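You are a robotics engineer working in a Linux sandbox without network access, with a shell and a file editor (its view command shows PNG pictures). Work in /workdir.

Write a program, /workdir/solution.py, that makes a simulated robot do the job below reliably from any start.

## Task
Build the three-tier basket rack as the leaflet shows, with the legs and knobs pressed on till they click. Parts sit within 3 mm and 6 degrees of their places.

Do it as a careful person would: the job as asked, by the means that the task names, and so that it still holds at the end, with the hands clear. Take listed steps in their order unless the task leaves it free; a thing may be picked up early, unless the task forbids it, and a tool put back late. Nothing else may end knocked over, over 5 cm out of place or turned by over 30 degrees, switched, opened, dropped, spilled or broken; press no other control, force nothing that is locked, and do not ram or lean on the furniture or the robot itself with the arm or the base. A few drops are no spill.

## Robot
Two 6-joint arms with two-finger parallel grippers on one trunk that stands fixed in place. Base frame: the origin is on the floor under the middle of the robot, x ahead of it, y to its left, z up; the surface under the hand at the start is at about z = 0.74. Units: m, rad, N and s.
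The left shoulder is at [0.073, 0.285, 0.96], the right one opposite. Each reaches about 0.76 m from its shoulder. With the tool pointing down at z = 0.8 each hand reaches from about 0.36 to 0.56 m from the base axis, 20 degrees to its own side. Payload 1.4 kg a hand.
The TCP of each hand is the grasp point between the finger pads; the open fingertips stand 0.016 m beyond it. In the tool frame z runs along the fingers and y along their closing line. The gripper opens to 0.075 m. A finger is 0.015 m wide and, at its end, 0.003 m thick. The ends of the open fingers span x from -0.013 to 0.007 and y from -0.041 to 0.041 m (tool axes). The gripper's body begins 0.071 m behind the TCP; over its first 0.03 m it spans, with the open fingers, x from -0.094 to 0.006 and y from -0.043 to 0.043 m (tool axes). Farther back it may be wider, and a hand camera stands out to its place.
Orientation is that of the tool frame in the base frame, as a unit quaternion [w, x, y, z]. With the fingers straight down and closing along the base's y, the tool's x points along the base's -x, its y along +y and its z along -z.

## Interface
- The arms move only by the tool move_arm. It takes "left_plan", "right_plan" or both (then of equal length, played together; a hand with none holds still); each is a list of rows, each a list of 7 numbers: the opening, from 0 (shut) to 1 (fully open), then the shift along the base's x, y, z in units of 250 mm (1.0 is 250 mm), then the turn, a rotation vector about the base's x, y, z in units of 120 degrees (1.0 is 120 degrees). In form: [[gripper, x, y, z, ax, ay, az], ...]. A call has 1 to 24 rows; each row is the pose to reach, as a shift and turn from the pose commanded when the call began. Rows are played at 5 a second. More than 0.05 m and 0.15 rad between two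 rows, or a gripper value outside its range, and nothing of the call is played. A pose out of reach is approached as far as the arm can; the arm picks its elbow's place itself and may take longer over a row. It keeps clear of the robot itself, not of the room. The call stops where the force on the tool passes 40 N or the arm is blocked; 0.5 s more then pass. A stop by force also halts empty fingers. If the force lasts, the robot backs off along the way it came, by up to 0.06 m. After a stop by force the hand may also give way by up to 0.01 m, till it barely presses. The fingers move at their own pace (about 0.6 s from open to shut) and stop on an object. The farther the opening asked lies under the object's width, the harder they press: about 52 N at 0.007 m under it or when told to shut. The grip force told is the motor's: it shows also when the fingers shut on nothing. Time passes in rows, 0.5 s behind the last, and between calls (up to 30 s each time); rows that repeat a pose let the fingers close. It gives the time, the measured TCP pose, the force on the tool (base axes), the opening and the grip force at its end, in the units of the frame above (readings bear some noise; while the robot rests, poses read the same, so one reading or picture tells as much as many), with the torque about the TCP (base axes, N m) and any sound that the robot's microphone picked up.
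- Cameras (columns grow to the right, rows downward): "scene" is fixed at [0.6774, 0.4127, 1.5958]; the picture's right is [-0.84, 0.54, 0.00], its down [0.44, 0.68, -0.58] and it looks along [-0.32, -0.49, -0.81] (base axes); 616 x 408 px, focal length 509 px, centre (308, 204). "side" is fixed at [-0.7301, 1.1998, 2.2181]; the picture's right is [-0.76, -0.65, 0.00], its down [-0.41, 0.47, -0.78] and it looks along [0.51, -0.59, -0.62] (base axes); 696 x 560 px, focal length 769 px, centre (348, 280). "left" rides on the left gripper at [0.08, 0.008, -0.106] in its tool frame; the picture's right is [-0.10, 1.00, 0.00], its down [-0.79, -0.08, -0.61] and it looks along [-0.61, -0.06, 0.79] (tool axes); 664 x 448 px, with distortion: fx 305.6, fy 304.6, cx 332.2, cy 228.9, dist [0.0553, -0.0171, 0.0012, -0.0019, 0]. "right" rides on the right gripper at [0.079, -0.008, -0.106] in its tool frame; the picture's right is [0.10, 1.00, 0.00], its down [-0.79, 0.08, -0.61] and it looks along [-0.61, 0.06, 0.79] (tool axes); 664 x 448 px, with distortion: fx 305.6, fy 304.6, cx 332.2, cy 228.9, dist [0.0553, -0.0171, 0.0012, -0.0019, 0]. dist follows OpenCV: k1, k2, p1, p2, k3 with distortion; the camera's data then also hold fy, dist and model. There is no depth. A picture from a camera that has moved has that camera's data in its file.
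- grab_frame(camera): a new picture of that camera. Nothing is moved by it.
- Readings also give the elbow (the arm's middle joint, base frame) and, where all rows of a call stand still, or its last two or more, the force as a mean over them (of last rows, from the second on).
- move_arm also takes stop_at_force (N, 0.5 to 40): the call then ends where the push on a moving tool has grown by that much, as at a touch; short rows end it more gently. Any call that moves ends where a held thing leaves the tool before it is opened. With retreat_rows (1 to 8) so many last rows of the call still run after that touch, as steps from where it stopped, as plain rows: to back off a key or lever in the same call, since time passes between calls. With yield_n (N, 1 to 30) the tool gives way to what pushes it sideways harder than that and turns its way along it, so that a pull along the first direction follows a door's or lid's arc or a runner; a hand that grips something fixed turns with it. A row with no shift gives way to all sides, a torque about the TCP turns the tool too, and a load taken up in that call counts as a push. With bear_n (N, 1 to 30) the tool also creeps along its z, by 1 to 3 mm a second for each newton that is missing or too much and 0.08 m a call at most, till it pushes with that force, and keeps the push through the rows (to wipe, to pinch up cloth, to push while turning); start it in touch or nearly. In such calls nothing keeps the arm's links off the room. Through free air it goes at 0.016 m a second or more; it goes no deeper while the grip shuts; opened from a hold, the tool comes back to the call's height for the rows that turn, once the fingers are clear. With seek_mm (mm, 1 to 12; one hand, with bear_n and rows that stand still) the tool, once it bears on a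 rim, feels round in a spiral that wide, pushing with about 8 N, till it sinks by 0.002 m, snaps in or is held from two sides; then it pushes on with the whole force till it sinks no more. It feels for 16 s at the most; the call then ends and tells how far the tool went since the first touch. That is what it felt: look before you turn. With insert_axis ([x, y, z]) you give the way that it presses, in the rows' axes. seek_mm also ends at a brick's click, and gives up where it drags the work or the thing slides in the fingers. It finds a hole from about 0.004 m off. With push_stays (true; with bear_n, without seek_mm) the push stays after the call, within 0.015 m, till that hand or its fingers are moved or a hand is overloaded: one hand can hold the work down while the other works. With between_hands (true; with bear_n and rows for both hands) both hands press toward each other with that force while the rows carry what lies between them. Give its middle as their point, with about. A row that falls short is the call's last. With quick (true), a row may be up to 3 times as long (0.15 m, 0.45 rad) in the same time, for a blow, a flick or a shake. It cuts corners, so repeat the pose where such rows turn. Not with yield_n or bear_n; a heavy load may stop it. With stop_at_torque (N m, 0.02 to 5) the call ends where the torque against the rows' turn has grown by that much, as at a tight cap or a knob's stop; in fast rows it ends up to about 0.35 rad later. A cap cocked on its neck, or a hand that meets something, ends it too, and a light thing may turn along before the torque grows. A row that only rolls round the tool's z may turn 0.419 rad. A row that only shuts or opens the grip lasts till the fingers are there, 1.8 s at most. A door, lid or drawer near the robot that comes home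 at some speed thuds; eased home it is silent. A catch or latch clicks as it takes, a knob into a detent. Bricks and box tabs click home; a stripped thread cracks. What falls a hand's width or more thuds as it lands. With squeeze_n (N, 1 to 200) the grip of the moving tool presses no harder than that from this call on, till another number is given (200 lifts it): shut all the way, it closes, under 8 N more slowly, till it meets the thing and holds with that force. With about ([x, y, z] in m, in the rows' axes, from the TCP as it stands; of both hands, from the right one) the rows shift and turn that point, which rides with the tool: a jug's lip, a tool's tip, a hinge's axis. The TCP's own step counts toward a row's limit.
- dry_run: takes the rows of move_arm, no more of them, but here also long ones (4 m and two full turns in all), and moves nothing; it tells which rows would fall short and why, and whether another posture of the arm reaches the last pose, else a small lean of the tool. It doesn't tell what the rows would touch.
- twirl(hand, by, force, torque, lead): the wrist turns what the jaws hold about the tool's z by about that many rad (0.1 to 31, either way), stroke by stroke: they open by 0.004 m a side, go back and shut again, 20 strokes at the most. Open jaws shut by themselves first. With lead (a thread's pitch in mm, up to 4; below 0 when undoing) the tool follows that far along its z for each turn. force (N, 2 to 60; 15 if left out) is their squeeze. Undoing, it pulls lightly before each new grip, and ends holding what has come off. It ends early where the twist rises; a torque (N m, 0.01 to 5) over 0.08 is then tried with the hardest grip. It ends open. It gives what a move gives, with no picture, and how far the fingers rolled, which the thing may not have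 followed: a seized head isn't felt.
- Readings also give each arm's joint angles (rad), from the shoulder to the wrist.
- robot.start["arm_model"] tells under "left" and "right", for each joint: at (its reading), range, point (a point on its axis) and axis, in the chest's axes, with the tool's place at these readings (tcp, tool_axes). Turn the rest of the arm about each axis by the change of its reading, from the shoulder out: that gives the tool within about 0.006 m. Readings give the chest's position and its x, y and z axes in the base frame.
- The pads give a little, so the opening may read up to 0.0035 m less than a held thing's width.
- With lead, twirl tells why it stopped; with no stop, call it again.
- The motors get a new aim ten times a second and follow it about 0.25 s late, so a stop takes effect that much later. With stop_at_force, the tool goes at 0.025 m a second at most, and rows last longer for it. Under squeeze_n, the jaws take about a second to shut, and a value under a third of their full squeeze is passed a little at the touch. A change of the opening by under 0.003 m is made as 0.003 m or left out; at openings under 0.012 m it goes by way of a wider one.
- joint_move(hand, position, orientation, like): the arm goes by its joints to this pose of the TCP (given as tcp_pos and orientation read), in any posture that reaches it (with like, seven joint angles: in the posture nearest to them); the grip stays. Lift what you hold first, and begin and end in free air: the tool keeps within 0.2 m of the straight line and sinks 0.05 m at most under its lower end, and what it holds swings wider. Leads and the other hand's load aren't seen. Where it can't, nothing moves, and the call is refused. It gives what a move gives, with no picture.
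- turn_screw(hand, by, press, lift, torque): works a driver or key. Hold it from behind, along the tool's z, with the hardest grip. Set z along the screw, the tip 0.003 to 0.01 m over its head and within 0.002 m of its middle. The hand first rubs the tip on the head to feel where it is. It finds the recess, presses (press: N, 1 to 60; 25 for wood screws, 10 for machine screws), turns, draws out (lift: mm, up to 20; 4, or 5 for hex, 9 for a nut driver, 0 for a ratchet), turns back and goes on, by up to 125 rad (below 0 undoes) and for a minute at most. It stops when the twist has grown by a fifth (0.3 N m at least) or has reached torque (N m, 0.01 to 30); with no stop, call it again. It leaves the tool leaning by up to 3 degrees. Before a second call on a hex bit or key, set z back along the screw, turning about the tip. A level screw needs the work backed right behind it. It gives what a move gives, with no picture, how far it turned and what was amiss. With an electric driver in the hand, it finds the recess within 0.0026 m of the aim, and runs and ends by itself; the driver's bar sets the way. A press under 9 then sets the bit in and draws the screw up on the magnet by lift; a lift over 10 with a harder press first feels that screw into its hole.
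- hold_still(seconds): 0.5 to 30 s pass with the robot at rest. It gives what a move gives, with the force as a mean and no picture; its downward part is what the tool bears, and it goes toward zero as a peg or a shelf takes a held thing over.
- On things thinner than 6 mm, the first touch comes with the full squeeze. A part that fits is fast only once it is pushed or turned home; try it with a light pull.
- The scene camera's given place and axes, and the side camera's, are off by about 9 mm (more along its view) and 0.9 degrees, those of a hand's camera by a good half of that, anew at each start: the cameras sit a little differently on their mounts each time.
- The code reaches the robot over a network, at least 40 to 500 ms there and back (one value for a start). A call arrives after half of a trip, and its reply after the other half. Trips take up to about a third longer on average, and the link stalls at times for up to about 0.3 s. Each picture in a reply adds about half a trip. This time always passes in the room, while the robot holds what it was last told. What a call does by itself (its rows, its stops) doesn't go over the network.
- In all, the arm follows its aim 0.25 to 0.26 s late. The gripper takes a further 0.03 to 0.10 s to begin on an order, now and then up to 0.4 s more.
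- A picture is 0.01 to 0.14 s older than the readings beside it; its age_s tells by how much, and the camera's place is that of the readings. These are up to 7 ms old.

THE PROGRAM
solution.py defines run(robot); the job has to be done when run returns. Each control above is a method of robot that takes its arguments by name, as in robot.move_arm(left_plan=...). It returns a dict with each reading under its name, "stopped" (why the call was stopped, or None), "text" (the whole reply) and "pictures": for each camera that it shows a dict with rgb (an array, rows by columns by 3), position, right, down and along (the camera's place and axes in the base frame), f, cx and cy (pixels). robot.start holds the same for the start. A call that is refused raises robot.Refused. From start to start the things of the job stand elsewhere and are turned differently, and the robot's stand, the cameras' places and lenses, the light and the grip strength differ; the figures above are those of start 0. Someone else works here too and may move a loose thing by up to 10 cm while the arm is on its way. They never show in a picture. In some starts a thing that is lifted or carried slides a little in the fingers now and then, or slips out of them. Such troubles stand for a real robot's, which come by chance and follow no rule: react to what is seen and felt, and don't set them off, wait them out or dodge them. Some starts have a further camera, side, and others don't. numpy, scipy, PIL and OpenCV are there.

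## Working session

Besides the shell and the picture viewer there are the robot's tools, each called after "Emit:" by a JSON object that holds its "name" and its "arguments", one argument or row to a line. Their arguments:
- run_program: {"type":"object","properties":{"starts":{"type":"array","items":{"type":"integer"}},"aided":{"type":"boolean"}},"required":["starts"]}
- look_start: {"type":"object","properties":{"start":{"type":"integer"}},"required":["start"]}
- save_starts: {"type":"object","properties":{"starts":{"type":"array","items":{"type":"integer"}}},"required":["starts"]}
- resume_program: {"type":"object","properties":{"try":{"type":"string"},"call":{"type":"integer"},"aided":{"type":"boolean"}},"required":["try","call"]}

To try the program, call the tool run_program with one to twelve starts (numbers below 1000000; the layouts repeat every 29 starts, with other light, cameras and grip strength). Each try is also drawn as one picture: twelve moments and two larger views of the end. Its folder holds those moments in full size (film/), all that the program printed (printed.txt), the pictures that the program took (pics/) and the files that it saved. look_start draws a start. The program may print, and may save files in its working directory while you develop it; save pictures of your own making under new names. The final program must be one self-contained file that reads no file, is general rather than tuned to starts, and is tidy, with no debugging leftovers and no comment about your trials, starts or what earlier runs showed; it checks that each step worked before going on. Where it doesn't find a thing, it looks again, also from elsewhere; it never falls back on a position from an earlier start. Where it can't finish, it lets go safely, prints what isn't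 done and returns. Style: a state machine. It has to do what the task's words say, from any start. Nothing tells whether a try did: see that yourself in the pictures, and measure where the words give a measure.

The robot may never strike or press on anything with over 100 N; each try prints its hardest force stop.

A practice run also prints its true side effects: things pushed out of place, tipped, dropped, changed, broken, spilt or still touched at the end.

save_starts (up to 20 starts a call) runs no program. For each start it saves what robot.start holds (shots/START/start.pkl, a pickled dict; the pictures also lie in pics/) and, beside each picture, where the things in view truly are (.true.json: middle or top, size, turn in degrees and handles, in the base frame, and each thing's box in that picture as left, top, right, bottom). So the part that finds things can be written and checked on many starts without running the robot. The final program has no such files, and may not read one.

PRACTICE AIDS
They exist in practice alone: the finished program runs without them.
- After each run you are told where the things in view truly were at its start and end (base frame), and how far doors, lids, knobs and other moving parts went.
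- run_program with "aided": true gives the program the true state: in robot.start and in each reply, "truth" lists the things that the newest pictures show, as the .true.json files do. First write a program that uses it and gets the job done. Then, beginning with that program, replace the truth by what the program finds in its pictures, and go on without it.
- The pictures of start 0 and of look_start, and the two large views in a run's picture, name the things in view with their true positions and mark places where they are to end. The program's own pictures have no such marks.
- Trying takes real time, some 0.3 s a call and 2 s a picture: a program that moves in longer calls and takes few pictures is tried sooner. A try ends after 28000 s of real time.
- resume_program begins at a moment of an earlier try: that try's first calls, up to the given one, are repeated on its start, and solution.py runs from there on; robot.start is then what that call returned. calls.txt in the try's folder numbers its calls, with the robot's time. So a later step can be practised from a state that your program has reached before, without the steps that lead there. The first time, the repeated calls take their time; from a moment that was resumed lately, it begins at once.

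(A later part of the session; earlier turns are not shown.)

```bash
cd /workdir; cat src/i_plan.py
```

```text
# ---------------------------------------------------------------- planning

STANDOFF = 0.045
CAMERA = np.array([0.08, 0, -0.106])
RANDOM = np.random.default_rng(1)


class Stance:
    """An arm with a grasp on a part: the part's pose, the arm's angles, how much this is disliked, the part or seat
    that it is at, angles that it passes on its way in and out, and points that what it moves will pass."""

    def __init__(self, arm, grasp, place, q, cost, sweep=()):
        self.arm, self.grasp, self.place, self.q, self.cost = arm, grasp, place, q, cost
        self.tool = place @ grasp.tool
        self.at, self.sweep, self.swept = None, np.array([q, *sweep]), NO_LOAD

    def balls(self):
        centres, radii = self.arm.balls(self.sweep, self.grasp.opening)
        return np.vstack([*centres, self.swept]), np.append(np.tile(radii, len(centres)), np.zeros(len(self.swept)))

    def clearance(self, shape, place):
        centres, radii = self.balls()
        return (shape.distance(apply(inv(place), centres)) - radii).min()


class Stroke(Stance):
    """The shut fingers come down on the far side of a part and rake it nearer. The tool goes through four poses."""

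    def __init__(self, arm, part, tools, sweep, cost):
        super().__init__(arm, Grasp(inv(part.world()) @ tools[1], 0, 0), part.world(), sweep[1], cost, sweep)
        self.tools = tools
        self.swept = apply(pose(tools[2, :3, 3] - tools[1, :3, 3] + 5 * MM * EZ) @ part.world(), part.kind.skin)


class Drag(Stance):
    """The fingers pinch a wall of the rack's top basket and slide the whole rack over the bench."""

    def __init__(self, take, shift, end, cost):
        super().__init__(take.arm, take.grasp, take.place, take.q, take.cost + cost, [*take.sweep, end])
        self.at, self.shift = take.at, shift
        rim = apply(take.at.chain()[-1].world(), BASKET.skin * [1.04, 1.06, 0]) + 0.01 * EZ
        self.swept = np.vstack([rim + share * shift for share in np.linspace(0.25, 1, 7)])


class Plan:
    """How a part gets to a goal: taken up, perhaps given to the other hand and received there, and put in place.
    A plan with no put is a stroke or a drag."""

    def __init__(self, take, put=None, give=None, receive=None):
        self.take, self.put, self.give, self.receive = take, put, give, receive
        self.cost = take.cost + (put.cost if put else 0) + (1.5 + give.cost + receive.cost if give else 0)


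def backed(tools, distance):
    return tools @ pose(-distance * EZ)


def raised(tools, height):
    return pose(height * EZ) @ tools


def strain(q, slack):
    """How much a posture is disliked."""
    return 0.04 / np.maximum(slack, 0.02) + 0.15 * q[..., 4] ** 2 + 0.04 * q[..., 5] ** 2


class Planner:
    def __init__(self, world):
        self.world = world
        self.pairs = {}

    def stances(self, arm, grasps, places, rise, skip, mating=False, press=0.0):
        """For each grasp that the arm can take on a part, and raise it with, the best stance. The places are poses of
        the part that look alike. When mating, the camera must see under the part; press is a force to be exerted."""
        tools = places[None] @ np.array([grasp.tool for grasp in grasps])[:, None]
        which, spin = np.nonzero(tools[..., 2, 2] < -0.45)
        tools = tools[which, spin]
        q, slack = arm.solve(tools)
        ok = slack > 0.1
        which, spin, tools, q, slack = (a[ok] for a in (which, spin, tools, q, slack))
        up, up_slack = arm.solve(raised(tools, rise))
        back, back_slack = arm.solve(backed(tools, STANDOFF))
        slack = np.minimum(slack, np.minimum(up_slack, back_slack) + 0.06)
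        if press:
            slack = np.minimum(slack, arm.slack(q + arm.pushing(q, places[0, :3, 3], -press * EZ)) + 0.1)
        cost = strain(q, slack) + 1.5 * (1 + tools[:, 2, 2]) + np.array([grasp.cost for grasp in grasps])[which]
        if mating:
            sight = unit(tools[:, :3, 3] + tools[:, :3, :3] @ CAMERA - tools[:, :3, 3] + 0.04 * EZ)
            cost += np.maximum(sight[:, 2] - 0.8, 0) * 8 + np.maximum(0.4 - slack, 0) * 4 + np.maximum(0.55 - q[:, 2], 0) * 6
        order = [k for k in np.argsort(cost) if slack[k] > 0.1]
        queues, best = {}, {}
        for k in order:
            queues.setdefault(which[k], []).append(k)
        parked = arm.other.balls(arm.other.parking, OPEN)
        for rank in (0, 1, 3, 6, 10):
            chosen = np.array([queue[rank] for j, queue in queues.items()
                               if len(queue) > rank and (j not in best or cost[queue[rank]] + 0.15 < best[j].cost)], int)
            openings, room = np.array([grasps[j].opening for j in which[chosen]]), np.full(len(chosen), 0.02)
            for angles, spare in ((q, 0), ((2 * q + back) / 3, 1 * MM), (back, 6 * MM), (up, 1 * MM)):
                ok = room > 1.5 * MM
                if ok.any():
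                    balls = arm.balls(angles[chosen[ok]], openings[ok])
                    room[ok] = np.minimum(room[ok], self.world.room(*balls, skip, parked, 0.02 + spare) - spare)
            for k, clear in zip(chosen, room):
                total = cost[k] + 1.2 * MM / max(clear, MM) - 0.03
                if clear > 1.5 * MM and total < (best[which[k]].cost if which[k] in best else np.inf):
                    best[which[k]] = Stance(arm, grasps[which[k]], places[spin[k]], q[k], total, (back[k], up[k]))
        return sorted(best.values(), key=lambda stance: stance.cost)

    def strokes(self, arm, part, skip):
        """The strokes with which an arm can rake a part toward its foot. A leg that points at the arm, with its far end
        about out of reach, may be pushed round by its near end."""
        middle = part.middle() * [1, 1, 0]
        outward = (middle - arm.foot) * [1, 1, 0]
        found, along = self.strokes_from(arm, part, middle, unit(outward), skip), part.world()[:3, 2]
        if part.kind is LEG and abs(along @ unit(outward)) > 0.85 and np.linalg.norm(outward) > 0.685:
            along = along * np.sign(along @ outward)
            for side in (-1, 1):
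                for stroke in self.strokes_from(arm, part, middle - 0.018 * along, side * cross(EZ, along), skip):
                    stroke.cost += 1.5 + 0.3 * (side * middle[1] < 0)
                    found.append(stroke)
        return found

    def strokes_from(self, arm, part, point, outward, skip):
        """The strokes that come from a direction and cross a part at a point. Fingers that lie flat can only roll a round
        part, and must stop before their tips have passed its top."""
        top, line = apply(part.world(), part.shape.corners)[:, 2].max(), np.arange(-part.shape.radius, part.shape.radius, MM)
        depths = part.shape.distance(apply(inv(part.world()), point + (top - 3 * MM) * EZ + line[:, None] * outward))
        ridge = line[depths < max(depths.min(), 0) + MM]
        hollows = [at for at in ridge[0] + [0.012, 0.025, 0.05] if at < ridge[-1] and np.interp(at, line, depths) > 5 * MM]
        beyond, tilt, roll, pull, dip = (grid.ravel() for grid in np.meshgrid(
            hollows + list(ridge[-1] + np.array([2, 5, 9, 13, 18]) * MM), np.arange(20, 67, 3) * DEG,
            np.array([-100, -90, -70, -35, 0, 35, 70, 90, 100]) * DEG, [0.06, 0.035, 0.016], [0.025, 0.008]))
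        azimuth = math.atan2(*(point - arm.foot)[1::-1])
        axes = turns(azimuth, 2) @ turns(math.pi - tilt, 1) @ turns(roll, 2)
        bottoms = gripper_balls(poses(np.zeros(3), axes), 0.0)[..., 2] - HAND[:, 3]
        low = np.maximum(top - dip, TABLE + 4 * MM)
        points = point + beyond[:, None] * outward - 14 * MM * axes[..., 2] * [1, 1, 0]
        points[:, 2] = low - bottoms[:, HAND[:, 2] > 0].min(1)
        lift, back = (top + 0.015 - low)[:, None] * EZ, pull[:, None] * outward
        tools = poses(np.stack([points + lift, points, points - back, points - back + lift], 1), axes[:, None])
        q, slack = arm.solve(tools)
        ok = (slack.min(1) > 0.04) & (points[:, 2] + bottoms[:, HAND[:, 2] < -0.025].min(1) > np.maximum(low - 6 * MM, TABLE + 7 * MM))
        if ridge[-1] - ridge[0] < 0.025:
            ok &= (tilt < 52 * DEG) | (pull < 2 * (beyond - ridge.mean()) - 6 * MM)
        ok &= (tilt > 52 * DEG) | (pull > 0.03) & (dip > 0.02)
        cost = (4.5 + 1.5 * tilt + 20 * np.minimum(beyond.max() - beyond, 0.03) - 25 * pull - 20 * dip
                + 0.3 * strain(q[:, 1], slack.min(1)))
        order = [k for k in np.argsort(cost) if ok[k]]
        parked, found = arm.other.balls(arm.other.parking, OPEN), []
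        rack = ([body for body in self.world.parts if body.built] + self.world.ghosts)[:1]
        for k in order[:20] + order[20::len(order) // 30 + 1]:
            stroke = Stroke(arm, part, tools[k], q[k], cost[k])
            if (all(body.shape.distance(apply(inv(body.world()), stroke.swept)).min() > 0.025 for body in rack)
                    and self.world.room(*stroke.balls(), skip, parked) > 2 * MM):
                found.append(stroke)
        return found

    def drags(self, takes, shift, cost, skip):
        """The drags by this shift that start with one of these takes of the rack's top basket."""
        drags, skip = [], skip + [part for part in self.world.parts if part.built]
        for take in takes[:12]:
            q, slack = take.arm.solve(pose(shift) @ np.array([take.tool, backed(take.tool, STANDOFF)]))
            drag = Drag(take, shift, q[0], cost + strain(q, slack).max())
            if slack.min() > 0.1 and self.world.room(*drag.balls(), skip) > 2 * MM:
                drags.append(drag)
        return sorted(drags, key=lambda drag: drag.cost)

    def connect(self, kind, takes, puts, skip, passing=True):
        """The best plan from any of the takes to any of the puts."""
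        direct = [Plan(take, put) for take in takes for put in puts if take.grasp is put.grasp and take.arm is put.arm]
        best = min(direct, key=lambda plan: plan.cost, default=None)
        for arm in self.world.arms if passing else ():
            gives = [take for take in takes if take.arm is arm][:45]
            receives = [put for put in puts if put.arm is not arm][:30]
            if gives and receives:
                best = self.hand_over(kind, gives, receives, skip, best)
        return best

    def meetings(self, kind, first, second):
        """The poses, in the first hand's axes, at which a second hand can take a part from it, and how tight they are."""
        if (first, second) not in self.pairs:
            tools = inv(first.tool) @ kind.spins[::3 if kind.fold > 2 else 1] @ second.tool
            room = np.full(len(tools), FAR)
            for giver_back, opening, taker_back in ((0, first.opening, 0), (0, first.width, 0.015), (0.015, first.opening, 0)):
                ok = room > 3 * MM
                if ok.any():
                    giver = gripper_balls(pose(-giver_back * EZ), opening)
                    taker = gripper_balls(backed(tools[ok], taker_back), second.opening)
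                    gaps = ball_room(taker.reshape(-1, 3), giver, HAND[:, 3]).reshape(ok.sum(), -1) - HAND[:, 3]
                    room[ok] = np.minimum(room[ok], gaps.min(1))
            self.pairs[first, second] = [(tool, 4 * MM / clear) for tool, clear in zip(tools, room) if clear > 3 * MM]
        return self.pairs[first, second]

    def offers(self, arm, skip):
        """Tool poses at which an arm may hold something out to the other one, with their angles and costs."""
        n = 2500
        points = RANDOM.uniform([0.27, -0.2, 0.83], [0.46, 0.2, 1.08], (n, 3))
        azimuth = np.arctan2(points[:, 1] - arm.foot[1], points[:, 0] - arm.foot[0])
        tilt, swing, roll = RANDOM.uniform([-10, -50, -105], [85, 50, 105], (n, 3)).T * DEG
        tools = poses(points, turns(azimuth, 2) @ turns(math.pi - tilt, 1) @ turns(swing, 0) @ turns(roll, 2))
        q, slack = arm.solve(tools)
        slack = np.minimum(slack, arm.solve(backed(tools, STANDOFF))[1] + 0.06)
        cost = strain(q, slack) + 4 * (points[:, 2] - 0.83) + 8 * np.maximum(0.33 - points[:, 0], 0)
        for body in self.world.standing():
            if body.kind is BASKET and body not in skip:
                local = np.abs(apply(inv(body.world()), points))
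                cost += 0.7 * ((local[:, 0] < 0.125) & (local[:, 1] < 0.095))
        best = [k for k in np.argsort(cost) if slack[k] > 0.15][:1200]
        ok = self.world.room(*arm.balls(q[best], 0.04), skip) > 0.025
        return tools[best][ok], q[best][ok], cost[best][ok]

    def hand_over(self, kind, takes, puts, skip, best):
        """A plan by way of the other hand, if there is one that beats the best so far."""
        giver, taker = takes[0].arm, puts[0].arm
        pairs = sorted(((take, put) for take in takes for put in puts), key=lambda pair: pair[0].cost + pair[1].cost)
        offers, budget = None, 500
        for take, put in pairs:
            base = take.cost + put.cost + 1.5
            if budget < 0 or (best and base + 1.2 > best.cost):
                break
            for relative, tightness in self.meetings(kind, take.grasp, put.grasp):
                tools, qs, costs = offers = offers or self.offers(giver, skip)
                budget -= 4 if best else 1
                likely = np.flatnonzero(tools[:, 2, :3] @ relative[:3, 2] < 0.1)
                q, slack = taker.solve(tools[likely] @ relative)
                back, back_slack = taker.solve(backed(tools[likely] @ relative, STANDOFF))
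                slack = np.minimum(slack, back_slack + 0.06)
                extra = strain(q, slack) + tightness
                total = np.where(slack > 0.15, base + costs[likely] + extra, np.inf)
                for k in np.argsort(total)[:3]:
                    if total[k] >= (best.cost if best else np.inf):
                        break
                    place = tools[likely[k]] @ inv(take.grasp.tool)
                    holding = giver.balls(qs[likely[k]], take.grasp.width, apply(inv(take.grasp.tool), kind.skin))
                    coming = taker.balls(np.array([q[k], back[k]]), put.grasp.opening)
                    bare = giver.balls(qs[likely[k]], take.grasp.width)
                    if (self.world.room(*holding, skip) > 0.025 and self.world.room(*coming, skip).min() > 0.02
                            and self.world.room(*coming, skip, bare).min() > 3 * MM):
                        received = tools[likely[k]] @ relative @ inv(put.grasp.tool)
                        best = Plan(take, put, Stance(giver, take.grasp, place, qs[likely[k]], costs[likely[k]]),
                                    Stance(taker, put.grasp, received, q[k], extra[k]))
                        break
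        return best

    def lifted(self, arm, q, height):
        """Angles that hold the tool higher, and nearer to the arm's foot if they must."""
        tool = arm.tool(q)
        inward = unit((arm.foot - tool[:3, 3]) * [1, 1, 0])
        for pull in (0, 0.25, 0.5, 1):
            angles, slack = arm.solve(pose(height * (EZ + pull * inward)) @ tool)
            if slack > 0.04:
                return angles
        return q - [0, 2 * height, 0, 0, 0, 0]

    def route(self, arm, goal, opening, skip=(), margin=0.02):
        """Angles that lead the arm and its load to the goal with room to spare, or None."""
        start, load = arm.q, arm.load()
        other = arm.other.balls(arm.other.q, arm.other.opening, arm.other.load())
        tips, radii = arm.balls(np.array([start, goal]), opening, load)
        ends = self.world.room(tips, radii, skip, other) - 1.5 * MM

        def clear(corners):
            centres = arm.balls(spaced(corners, 0.03), opening, load)[0]
            gone, left = (np.linalg.norm(centres[:, :8] - tip[:8], axis=2).max(1) for tip in tips)
            needed = np.minimum(margin, np.minimum(ends[0] + 0.15 * gone, ends[1] + 0.15 * left))
            return (self.world.room(centres, radii, skip, other) >= needed).all()

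        def exits(q):
            return ([[]] + [[self.lifted(arm, q, height)] for height in (0.04, 0.08, 0.14, 0.22)]
                    + [[self.lifted(arm, q, 0.03), self.lifted(arm, q, height)] for height in (0.1, 0.2)]
                    + [[angles] for angles, slack in zip(*arm.solve(np.array([backed(arm.tool(q), d) for d in (0.05, 0.1)])))
                       if slack > 0.04])

        outs = [[start] + way for way in exits(start) if not way or clear([start] + way)]
        ins = [way[::-1] + [goal] for way in exits(goal) if not way or clear(way[::-1] + [goal])]
        options = sorted((a + b for a in outs for b in ins), key=length_of)
        for corners in options[:30]:
            if clear(corners):
                return corners
        return self.wander(arm, outs, ins, clear) or (self.route(arm, goal, opening, skip, 0.008) if margin > 0.01 else None)

    @staticmethod
    def wander(arm, outs, ins, clear):
        """Grow ways at random from both ends of a route till two of them meet, and cut the corners that aren't needed."""
        ends = np.array([outs[0][0], ins[0][-1], arm.parking])
        low = np.maximum(ends.min(0) - [0.4, 0.6, 0.3, 0.6, 0.4, 0.4], arm.limits[:, 0] + 0.1)
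        high = np.minimum(ends.max(0) + 0.4, arm.limits[:, 1] - 0.1)
        trees = [list(outs), [way[::-1] for way in ins]]
        for turn in range(300):
            aim, reached = RANDOM.uniform(low, high), []
            for tree in trees[::(-1) ** turn]:
                way = min(tree, key=lambda way: length_of([way[-1], aim]))
                if not reached:
                    aim = way[-1] + (aim - way[-1]) * min(RANDOM.uniform(0.08, 0.6) / length_of([way[-1], aim]), 1)
                if abs(aim[4]) > 1.25 or aim[2] < 0.3 or not clear([way[-1], aim]):
                    break
                reached.append(way + [aim])
                tree.append(reached[-1])
            if len(reached) == 2:
                corners = trees[0][-1] + trees[1][-1][-2::-1]
                for k in range(len(corners) - 2, 0, -1):
                    if clear([corners[k - 1], corners[k + 1]]):
                        del corners[k]
                return corners
        return None


LEVERS = np.array([1.0, 1.0, 0.8, 0.55, 0.45, 0.35])


def length_of(corners):
    return np.linalg.norm(np.diff(corners, axis=0) * LEVERS, axis=1).sum()


def spaced(corners, step):
    """Angles along a path of corners, at most a step apart."""
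    path = [np.asarray(corners[0])]
    for a, b in zip(corners, corners[1:]):
        n = int(length_of([a, b]) / step) + 1
        path += [a + (b - a) * (k + 1) / n for k in range(n)]
```

```bash
cd /workdir; cat src/l_hands.py
```

```text
# ---------------------------------------------------------------- the rack

PITCH = 101.2 * MM
STUD = 12 * MM
HOVER = 20 * MM
PRESSES = (19, 23, 27, 31)


class Seat(Node):
    """Where a part is to go. Over the last `depth` of its way down it slides on to what is there; with a `drop` it
    is let go that much too high. A cup is brought in sideways, along its seat's y, till it leans on the wall. The
    guide is the seat of the basket that can be seen beyond the held part."""

    def __init__(self, kind, colour, place, parent=None, depth=0.0, drop=0.0):
        super().__init__(place, parent)
        self.kind, self.colour, self.depth, self.drop = kind, colour, depth, drop
        self.ghost = Part(kind, colour, np.eye(4), self)
        self.part = None
        self.rise = depth + HOVER * (1.5 if kind is BASKET and parent else 1)
        self.clicks = parent is not None and kind in (LEG, KNOB)
        self.sideways = EY * (parent is not None and kind is CUP)
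        self.guide = None if kind is BASKET else parent

    def takes(self, part):
        return (self.kind, self.colour) == (part.kind, part.colour)

    def admits(self, grasp):
        """Whether no fingertip goes ahead of a part that is brought in sideways."""
        return (gripper_balls(grasp.tool, grasp.width)[HAND[:, 2] > 0] @ self.sideways).max() < 23 * MM

    def over(self, height, short=0.0):
        return raised(self.world() @ pose(-short * self.sideways), height + self.drop)


def leaflet():
    """The leaflet's steps, each a list of seats. The first seat is the rack's site on the bench."""
    steps, basket = [], None
    for colour, post in zip(TIERS, [(LEG, "white"), (LEG, "white"), (KNOB, "black")]):
        basket = Seat(BASKET, colour, pose(PITCH * EZ), basket, STUD if basket else 0.0)
        steps += [[basket], [Seat(DIVIDER, "white", flat_pose(0, 0, FLOOR, 90 * DEG), basket, 36 * MM)],
                  [Seat(*post, pose(point), basket, STUD) for point in POSTS]]
    return steps + [[Seat(CUP, "blue", flat_pose(end * 113 * MM, 0, 0, end * 90 * DEG), basket, 16 * MM) for end in (-1, 1)]]


# ---------------------------------------------------------------- what the hands do

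ARM_PLAY = np.array([1.5 * MM] * 3 + [0.3 * DEG] * 3)
PINCH_PLAY = np.array([3 * MM, 0.4 * MM, 3 * MM, 0.7 * DEG, 4 * DEG, 0.7 * DEG])
EDGE_ON_PLAY = PINCH_PLAY * [0.001, 1, 0.001, 1, 0.001, 1]
SLIDES = lattice((9, 0.75), 0, (9, 1.5), 0, (15, 1.875), 0)
WIDE_SLIDES = lattice((24, 1.5), 0, (24, 3), 0, (60, 3.75), 0)
SHIFTS = lattice((9, 1), (9, 1), (9, 1.5), 0, 0, 0)
END_FOR_END = pose(66 * MM * EZ, turns(math.pi, 1))
SKIDS = lattice((24, 1.5), (24, 1.5), 0, 0, 0, (6, 1.5))


def lift_of(part):
    return 0.03 if part.world()[2, 3] > TABLE + 4 * MM and part.kind in (DIVIDER, BASKET, CUP) else 0.02


def size_of(way):
    """The length of a nudge, a degree counting about as much as a millimetre."""
    return np.linalg.norm(way * [1, 1, 1, 0.05, 0.05, 0.05])


class Hands:
    def __init__(self, rig, world, planner, mover, scout):
        self.rig, self.world, self.planner, self.mover, self.scout = rig, world, planner, mover, scout

    def take(self, stance):
        """Look at a part from close by, grip it and lift it."""
        arm, grasp, part = stance.arm, stance.grasp, stance.at
        arm.trim = np.eye(4)
        for _ in range(3):
            before = stance.tool
            self.mover.travel(arm, arm.angles(backed(before, STANDOFF)), grasp.opening, shake=0.75)
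            self.scout.focus(arm, part)
            place = part.kind.nearest_spin(part.world(), stance.place)
            stances = self.planner.stances(arm, [grasp], place[None], lift_of(part), [part])
            if not stances:
                raise Trouble(f"there is no room to grip the {part.kind.name} that way")
            stance = stances[0]
            log("restance", gap(stance.tool, before) * S6)
            if size_of(gap(stance.tool, before)) < 8 * MM:
                break
        lift = lift_of(part)
        self.close(arm, part, grasp, stance.place)
        self.mover.glide(arm, raised(arm.node.place, lift))
        arm.trim = np.eye(4)
        arm.update()
        if part.kind is BASKET:
            self.find_held(self.rig.look(arm), arm)

    def rake(self, stroke):
        """Look at a part from close by, rake it nearer and look for it again."""
        arm, part = stroke.arm, stroke.at
        arm.trim = np.eye(4)
        self.rig.grip(arm, 0.0)
        self.mover.travel(arm, stroke.sweep[1], shake=0.75)
        self.scout.focus(arm, part, 0.4)
        strokes = self.planner.strokes(arm, part, [part])
        if not strokes:
            raise Trouble(f"there is no room to rake the {part.kind.name} nearer")
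        stroke = min(strokes, key=lambda new: new.cost + 30 * size_of(gap(new.tool, stroke.tool)))
        self.mover.travel(arm, stroke.sweep[1], shake=0.75)
        self.scout.forget(part)
        self.mover.glide(arm, *stroke.tools[1:3], step=4 * MM)
        log("raked", gap(arm.node.place, stroke.tools[2]) * S6, arm.force)
        self.mover.glide(arm, stroke.tools[3], shake=0.75)
        self.scout.observe(self.rig.look(arm))

    def drag(self, drag):
        """Pinch the rack's top basket, slide the rack and find it again."""
        arm, basket, site = drag.arm, drag.at, drag.at.chain()[-1]
        arm.trim, arm.grasp = np.eye(4), drag.grasp
        self.mover.travel(arm, arm.angles(backed(drag.tool, STANDOFF)), drag.grasp.opening, shake=0.75)
        self.sight(arm, basket.parent, held=False)
        self.pinch(arm, basket, drag.grasp, BASKET.nearest_spin(basket.world(), drag.place))
        start = arm.node.place
        try:
            self.mover.glide(arm, pose(drag.shift) @ start, shake=0.5, step=3 * MM)
        finally:
            log("dragged", gap(arm.node.place, pose(drag.shift) @ start) * S6)
            site.place = BASKET.level(arm.node.place @ inv(start) @ site.place, site.place)
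            self.let_go(arm)
        self.sight(arm, basket.parent, held=False)

    def pinch(self, arm, part, grasp, place):
        """Move in and shut the fingers on a part that is at this pose."""
        self.mover.glide(arm, backed(place @ grasp.tool, 0.025), place @ grasp.tool, shake=0.625)
        log("at grasp", gap(arm.node.place, place @ grasp.tool) * S6)
        self.rig.grip(arm, 0.0)
        log("closed", arm.width * 1e3, grasp.width * 1e3)
        if not max(grasp.width - 4.5 * MM, MM) < arm.width < grasp.width + 2 * MM:
            self.rig.grip(arm, grasp.opening)
            self.mover.glide(arm, backed(arm.node.place, STANDOFF))
            raise Trouble(f"the fingers didn't get the {part.kind.name}")

    def close(self, arm, part, grasp, place):
        """Pinch a part, which from now on rides with the hand."""
        self.pinch(arm, part, grasp, place)
        self.world.remove(part)
        self.world.parts.append(part)
        part.credit(1.0)
        off = gap(inv(arm.node.place) @ place @ grasp.tool, np.eye(4))
        arm.pinch.place = nudge(np.eye(4), off * [1, 0, 1, 0, 1, 0])
        part.place, part.parent = inv(grasp.tool), arm.pinch
        arm.held, arm.grasp = part, grasp

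    def hand_over(self, give, receive):
        """One hand holds the part out, and the other takes it."""
        giver, taker, part = give.arm, receive.arm, give.arm.held
        self.mover.travel(giver, give.q, shake=0.75)
        self.sight(giver)
        taker.trim = np.eye(4)
        place = part.kind.nearest_spin(part.world(), receive.place)
        self.mover.travel(taker, taker.angles(backed(place @ receive.grasp.tool, STANDOFF)), receive.grasp.opening, shake=0.75)
        view = self.rig.look(taker)
        before = giver.node.place  # DEV
        seen = locate(view, [part], {giver.node: 1.5 * ARM_PLAY}, self.world.bodies() + giver.gripper(), (SHIFTS, 3))
        log("  pass fit", gap(giver.node.place, before) * S6, f"shown {seen.shown:.2f} score {seen.score:.2f} edges {seen.edges:.2f}")
        show(view, [part], giver.gripper())
        if seen.edges < MADE_OUT or seen.shown < 0.3:
            raise Trouble(f"the {taker.side} hand can't make out the {part.kind.name}")
        giver.trim = giver.node.place @ inv(giver.tool(giver.q))
        self.close(taker, part, receive.grasp, part.kind.nearest_spin(part.world(), receive.place))
        self.let_go(giver)
        self.mover.park(giver)

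    def let_go(self, arm):
        """Open the fingers and draw them back."""
        arm.held, arm.sag = None, SAG
        self.rig.grip(arm, arm.grasp.opening)
        self.mover.glide(arm, backed(arm.node.place, STANDOFF))

    def holding(self, arm):
        """The stance of an arm with the grasp that it turns out to have."""
        part = arm.held
        arm.grasp = Grasp(inv(arm.pinch.place @ part.place), arm.grasp.width, 0)
        arm.pinch.place, part.place = np.eye(4), inv(arm.grasp.tool)
        stance = Stance(arm, arm.grasp, part.world(), arm.q, 0)
        stance.at = part
        return stance

    def find_held(self, view, arm):
        """Find how the part lies in the fingers, and return the play it was given, or None if it can't be made out.
        A hand sees its own divider only edge-on."""
        part, play, searches = arm.held, PINCH_PLAY, (SLIDES, WIDE_SLIDES)
        if part.kind is BASKET:
            searches = (3, 30) + searches
        elif part.kind is DIVIDER:
            play, searches = EDGE_ON_PLAY, (3,)
        before = arm.pinch.place  # DEV
        seen = locate(view, [part], {arm.pinch: play}, self.world.bodies(), searches)
        log("  held", part.kind.name, f"shown {seen.shown:.2f} score {seen.score:.2f} edges {seen.edges:.2f}", gap(arm.pinch.place, before) * S6)
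        if part.kind is LEG and seen.edges < 0.78:
            self.turn_round(view, arm, seen)
        if size_of(gap(arm.pinch.place, np.eye(4))) > 9 * MM:
            show(view, [part], self.world.bodies())
            raise Trouble(f"the {part.kind.name} has slid in the fingers")
        return play if seen.edges > MADE_OUT or part.kind is DIVIDER else None

    def turn_round(self, view, arm, seen):
        """Check that a held leg doesn't fit a picture much better end for end."""
        leg, priors = arm.held, (arm.pinch.place, arm.held.place)
        arm.pinch.place, leg.place = np.eye(4), leg.place @ END_FOR_END
        turned = locate(view, [leg], {arm.pinch: PINCH_PLAY}, self.world.bodies(), (SLIDES,))
        log("  turned", f"shown {turned.shown:.2f} score {turned.score:.2f} edges {turned.edges:.2f}")
        if turned.edges > max(seen.edges + 0.15, 0.77) and turned.score > seen.score:
            raise Trouble("the leg lies the other way round in the fingers")
        arm.pinch.place, leg.place = priors

    def look_across(self, arm, seat):
        """Have the other hand look at the face of a divider that is held over its seat, to find how it lies in the fingers."""
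        view = self.scout.face(arm.other, arm.held, arm.held.world()[:3, 1])
        self.mover.park(arm.other)
        others = self.world.bodies() + arm.fingers()
        log("  across view", bool(view))
        if view and locate(view, [seat.parent.part], {view: 2 * ARM_PLAY}, others, (12, 3, SKIDS)).edges > MADE_OUT:
            before = arm.pinch.place  # DEV
            locate(view, [arm.held], {arm.pinch: PINCH_PLAY}, others, (SLIDES, WIDE_SLIDES), 0.65)
            seen = Evidence(view, arm.held, others)  # DEV
            log("  ACROSS", f"facing {unit(arm.held.middle() - view.world()[:3, 3]) @ arm.held.world()[:3, 1]:.2f} shown {seen.shown:.2f} score {seen.score:.2f} edges {seen.edges:.2f}", gap(arm.pinch.place, before) * S6)
            show(view, [arm.held, seat.parent.part], others)

    def find_rack(self, view, arm, basket):
        """Find where the hand is by a basket of the rack. Returns the play of what was moved, and the parts to see."""
        free = {basket.chain()[-1]: loose(3 * MM, 2 * DEG, 0.01 * MM, 0.01 * DEG), arm.node: ARM_PLAY}
        free.setdefault(basket, loose(0.5 * MM, 0.3 * DEG, 0.5 * MM, 0.3 * DEG))
        parts = sorted((part for part in self.world.parts if part.built and basket in part.chain()),
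                       key=lambda part: part is not basket.part)
        priors = [node.place for node in free]  # DEV
        seen = locate(view, parts[:1], free, self.world.bodies(), (12, 3, 30, SKIDS))
        log("  rack", f"shown {seen.shown:.2f} score {seen.score:.2f} edges {seen.edges:.2f}", [gap(n.place, p) * S6 for n, p in zip(free, priors)])
        if seen.edges < MADE_OUT:
            show(view, parts, self.world.bodies())
            raise Lost(f"the {basket.colour} basket isn't where it was", arm, basket)
        return free, parts

    def sight(self, arm, basket=None, held=True):
        """Find in a picture how the part lies in the fingers, and where the hand is by the basket on a seat."""
        view = self.rig.look(arm)
        if held and (play := self.find_held(view, arm)) is None:
            show(view, [arm.held], self.world.bodies())
            raise Trouble(f"the {arm.held.kind.name} in the fingers can't be made out")
        free, bodies = self.find_rack(view, arm, basket) if basket else ({}, [])
        if held:
            free[arm.pinch], bodies = play, [arm.held] + bodies
        Fit([view], free, bodies, self.world.bodies(), reach=3)
        arm.trim = arm.node.place @ inv(arm.tool(arm.q))
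        show(view, bodies, self.world.bodies())

    def tool_for(self, arm, place):
        """The tool's pose that has the held part at a pose that looks like this one."""
        return arm.held.kind.nearest_spin(place, arm.held.world()) @ inv(arm.pinch.place @ arm.held.place)

    def miss(self, arm, place):
        return gap(arm.held.world(), arm.held.kind.nearest_spin(place, arm.held.world()))

    def hover(self, stance):
        """Carry the part to just over its seat."""
        arm, seat = stance.arm, stance.at
        place = seat.kind.nearest_spin(seat.over(seat.rise, 12 * MM), stance.place)
        self.mover.travel(arm, arm.angles(place @ inv(arm.pinch.place @ arm.held.place)), shake=1.0)
        if seat.kind is BASKET and not arm.adrift:
            arm.sag = np.clip(arm.q - arm.aim, -0.06, 0.06)

    def lay(self, stance):
        """Set the held part down on the bench."""
        arm, part, seat = stance.arm, stance.arm.held, stance.at
        self.hover(stance)
        self.find_held(self.rig.look(arm), arm)
        self.mover.glide(arm, self.tool_for(arm, seat.over(4 * MM)))
        self.mover.glide(arm, self.tool_for(arm, seat.over(-1.5 * MM)), shake=0.5, step=3 * MM)
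        log("laid", self.miss(arm, seat.over(0)) * S6)
        if self.miss(arm, seat.over(0))[2] > 7 * MM:
            self.withdraw(arm, seat)
            raise Trouble(f"something lies under the {part.kind.name}")
        part.place, part.parent = part.kind.level(part.world(), part.kind.nearest_spin(seat.world(), part.world())), None
        self.let_go(arm)
        self.scout.focus(arm, part)

    def peek(self, arm, seat):
        """Look past a held basket, from wherever nearby most of the rack's top shows."""
        view, centre = self.rig.look(arm), self.tool_for(arm, seat.over(seat.rise))
        others, here, options = self.world.bodies(), arm.node.place, []
        below = [part for part in self.world.parts if part.built and seat.parent in part.chain()]
        for shift in np.vstack([ring(0, 0, 0, radius, 12) for radius in (0.04, 0.06, 0.08, 0.1)]):
            q, slack = arm.solve(inv(arm.trim) @ pose(shift) @ centre)
            if slack > 0.05 and self.world.room(*arm.balls(spaced([arm.q, q], 0.03), arm.width, arm.load()))[1:].min() > 6 * MM:
                arm.node.place = pose(shift) @ centre
                count = sum(len(view.outline(part, others)[0]) for part in below)
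                options.append((min(count, 550) - 2500 * np.linalg.norm(shift), arm.node.place))
        arm.node.place = here
        log("peek", max([round(count) for count, _ in options] + [-999]))
        self.mover.glide(arm, max(options, key=lambda option: option[0], default=(0, centre))[1], shake=1.0)
        self.sight(arm, seat.parent)
        self.mover.glide(arm, self.tool_for(arm, seat.over(seat.rise - 5 * MM)))

    def align(self, arm, seat, dither):
        """Bring the part to just over where it starts to slide on, and say whether nothing kept it from there."""
        for _ in range(3):
            self.mover.glide(arm, self.tool_for(arm, dither @ seat.over(seat.depth + 4 * MM, 5 * MM)), shake=1.0)
            sag = np.clip(arm.q - arm.aim, -0.06, 0.06)
            self.sight(arm, seat.guide)
            miss = self.miss(arm, dither @ seat.over(seat.depth + 4 * MM, 5 * MM))
            log("aligned", miss * S6)
            if size_of(miss * [1, 1, 0.3, 0.5, 0.5, 1]) < 1.1 * MM:
                break
            arm.sag = (arm.sag + sag) / 2
        return seat.kind is BASKET or np.linalg.norm(miss[:3]) < 6.5 * MM

    def sink(self, arm, seat, dither, start, end):
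        """Lower the part gently from one height to another, wiggle it if it sticks, and say whether it got there."""
        above, tool = (self.tool_for(arm, dither @ seat.over(height, -2 * MM)) for height in (start, end))
        self.mover.glide(arm, above, tool, step=2.5 * MM)
        log("down", end * 1e3, self.miss(arm, seat.world()) * S6, arm.force)
        point = (arm.node.place[:3, 3] + seat.world()[:3, 3]) / 2 if seat.kind is BASKET else seat.world()[:3, 3]
        nudging = -(0.5 if end else 3.5) * EZ
        self.rig.push(arm, arm.angles(tool), point, nudging, shake=0.7)
        log("nudged", self.miss(arm, seat.world()) * S6, arm.force)
        stuck = self.miss(arm, seat.over(end))[2]
        if stuck < 7 * MM:
            return True
        for way in 4.5 * MM * self.bearings(arm, seat):
            self.rig.push(arm, arm.angles(pose(way + (stuck - 6 * MM) * EZ) @ tool), point, -EZ, shake=0.7)
            log("wiggled", self.miss(arm, seat.world()) * S6, arm.force)
            if self.miss(arm, seat.over(end))[2] < stuck - 3 * MM:
                self.rig.push(arm, arm.angles(tool), point, nudging, shake=0.7)
                break
        return self.miss(arm, seat.over(end))[2] < 7 * MM

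    def enter(self, arm, seat, dither):
        """Lower the part, a long way in stages, and say whether a picture shows that it went on."""
        heights = [seat.depth + 3 * MM] + [23 * MM, 12 * MM] * (seat.kind is DIVIDER) + [0]
        for start, end in zip(heights, heights[1:]):
            if not self.sink(arm, seat, dither, start, end):
                break
        self.sight(arm, seat.guide, held=not seat.clicks and seat.kind is not DIVIDER)
        miss = self.miss(arm, seat.world())
        log("seen", miss * S6)
        return (np.linalg.norm(miss[:3] * ([0.6, 0.6, 1] if seat.clicks else 1)) < 6 * MM
                and np.linalg.norm(miss[3:]) < (2.5 if seat.kind is BASKET else 7) * DEG)

    @staticmethod
    def bearings(arm, seat):
        """Four level directions; the first two lie along the camera's line of sight, where it judges worst."""
        along = unit((seat.world()[:3, 3] - apply(arm.node.place, CAMERA)) * [1, 1, 0])
        return np.array([-along, along, cross(along, EZ), cross(EZ, along)])

    def slide_on(self, arm, seat):
        """Try till the part goes on, each time a little aside of the last."""
        clicks = self.rig.clicks
        for way in [np.zeros(3)] * (2 if seat.kind is DIVIDER else 1) + list(self.bearings(arm, seat)):
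            self.sight(arm, seat.guide)
            if seat.kind is BASKET:
                self.peek(arm, seat)
            elif seat.kind is DIVIDER:
                self.look_across(arm, seat)
                self.sight(arm, seat.guide)
            dither = pose(2.5 * MM * way)
            if self.align(arm, seat, dither) and self.enter(arm, seat, dither) or seat.clicks and self.rig.clicks > clicks:
                return
            if seat.kind is DIVIDER and self.miss(arm, seat.world())[2] < seat.depth - 6 * MM:
                self.unwedge(arm, seat)
            self.withdraw(arm, seat)
        raise Trouble(f"the {seat.kind.name} won't go on")

    def unwedge(self, arm, seat):
        """Set straight a divider that went in askew, lest it take the basket along when it is drawn out."""
        self.look_across(arm, seat)
        self.mover.glide(arm, self.tool_for(arm, seat.over(self.miss(arm, seat.world())[2])), shake=1.0, step=2.5 * MM)

    def withdraw(self, arm, seat):
        height = seat.rise - max(self.miss(arm, seat.over(0))[2], 0)
        if height > 3 * MM:
            self.mover.glide(arm, raised(arm.node.place, height), shake=0.75)

    def press(self, arm, seat, clicks):
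        """Press harder and harder till the part clicks. The push leans toward the rack's middle, lest the rack tip."""
        point, site = seat.world()[:3, 3], seat.chain()[-1].world()[:3, 3]
        way = unit(unit((site - point) * [1, 1, 0]) * 0.1 - EZ)
        q = arm.angles(raised(arm.node.place, -self.miss(arm, seat.world())[2]))
        for force in PRESSES:
            self.rig.push(arm, q, point, force * way)
            log("pressed", force, self.rig.clicks - clicks, self.miss(arm, seat.world()) * S6)
            if self.rig.clicks > clicks:
                return
        raise Trouble(f"the {seat.kind.name} doesn't click")

    def mate(self, stance):
        """Slide the held part on to its seat, press it home if it is to click, and let go."""
        arm, part, seat = stance.arm, stance.arm.held, stance.at
        self.hover(stance)
        clicks = self.rig.clicks
        try:
            self.slide_on(arm, seat)
            if seat.clicks:
                self.press(arm, seat, clicks)
        except Trouble:
            if not (seat.clicks and self.rig.clicks > clicks):
                if arm.held:
                    self.withdraw(arm, seat)
                raise
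        part.place, part.parent = seat.kind.nearest_spin(seat.world(), part.world()), None
        arm.held = None

    def check(self, arm, part, seat):
        """Whether a picture shows the part on its seat; None if it doesn't show the part."""
        view, others = self.rig.look(arm), self.world.bodies()
        free, bodies = self.find_rack(view, arm, seat.guide) if seat.guide else ({}, [])
        part.place = seat.kind.nearest_spin(seat.world(), part.place)
        play = loose(2 * MM, 2 * DEG, 2 * MM, 2 * DEG)
        seen = locate(view, [part], {part: play}, others, (3, SHIFTS) + (30,) * (part.colour != "white"))
        Fit([view], {part: play, **free}, [part] + bodies, others, reach=3)
        miss = gap(part.place, seat.kind.nearest_spin(seat.world(), part.place))
        log("CHECK", part.kind.name, f"shown {seen.shown:.2f} score {seen.score:.2f} edges {seen.edges:.2f}", miss * S6)
        show(view, [part] + bodies, others)
        if seen.edges > MADE_OUT:
            return bool(np.abs(miss[:3]).max() < 4 * MM and np.abs(miss[3:]).max() < (2 if seat.kind is BASKET else 5) * DEG)
        return None
```

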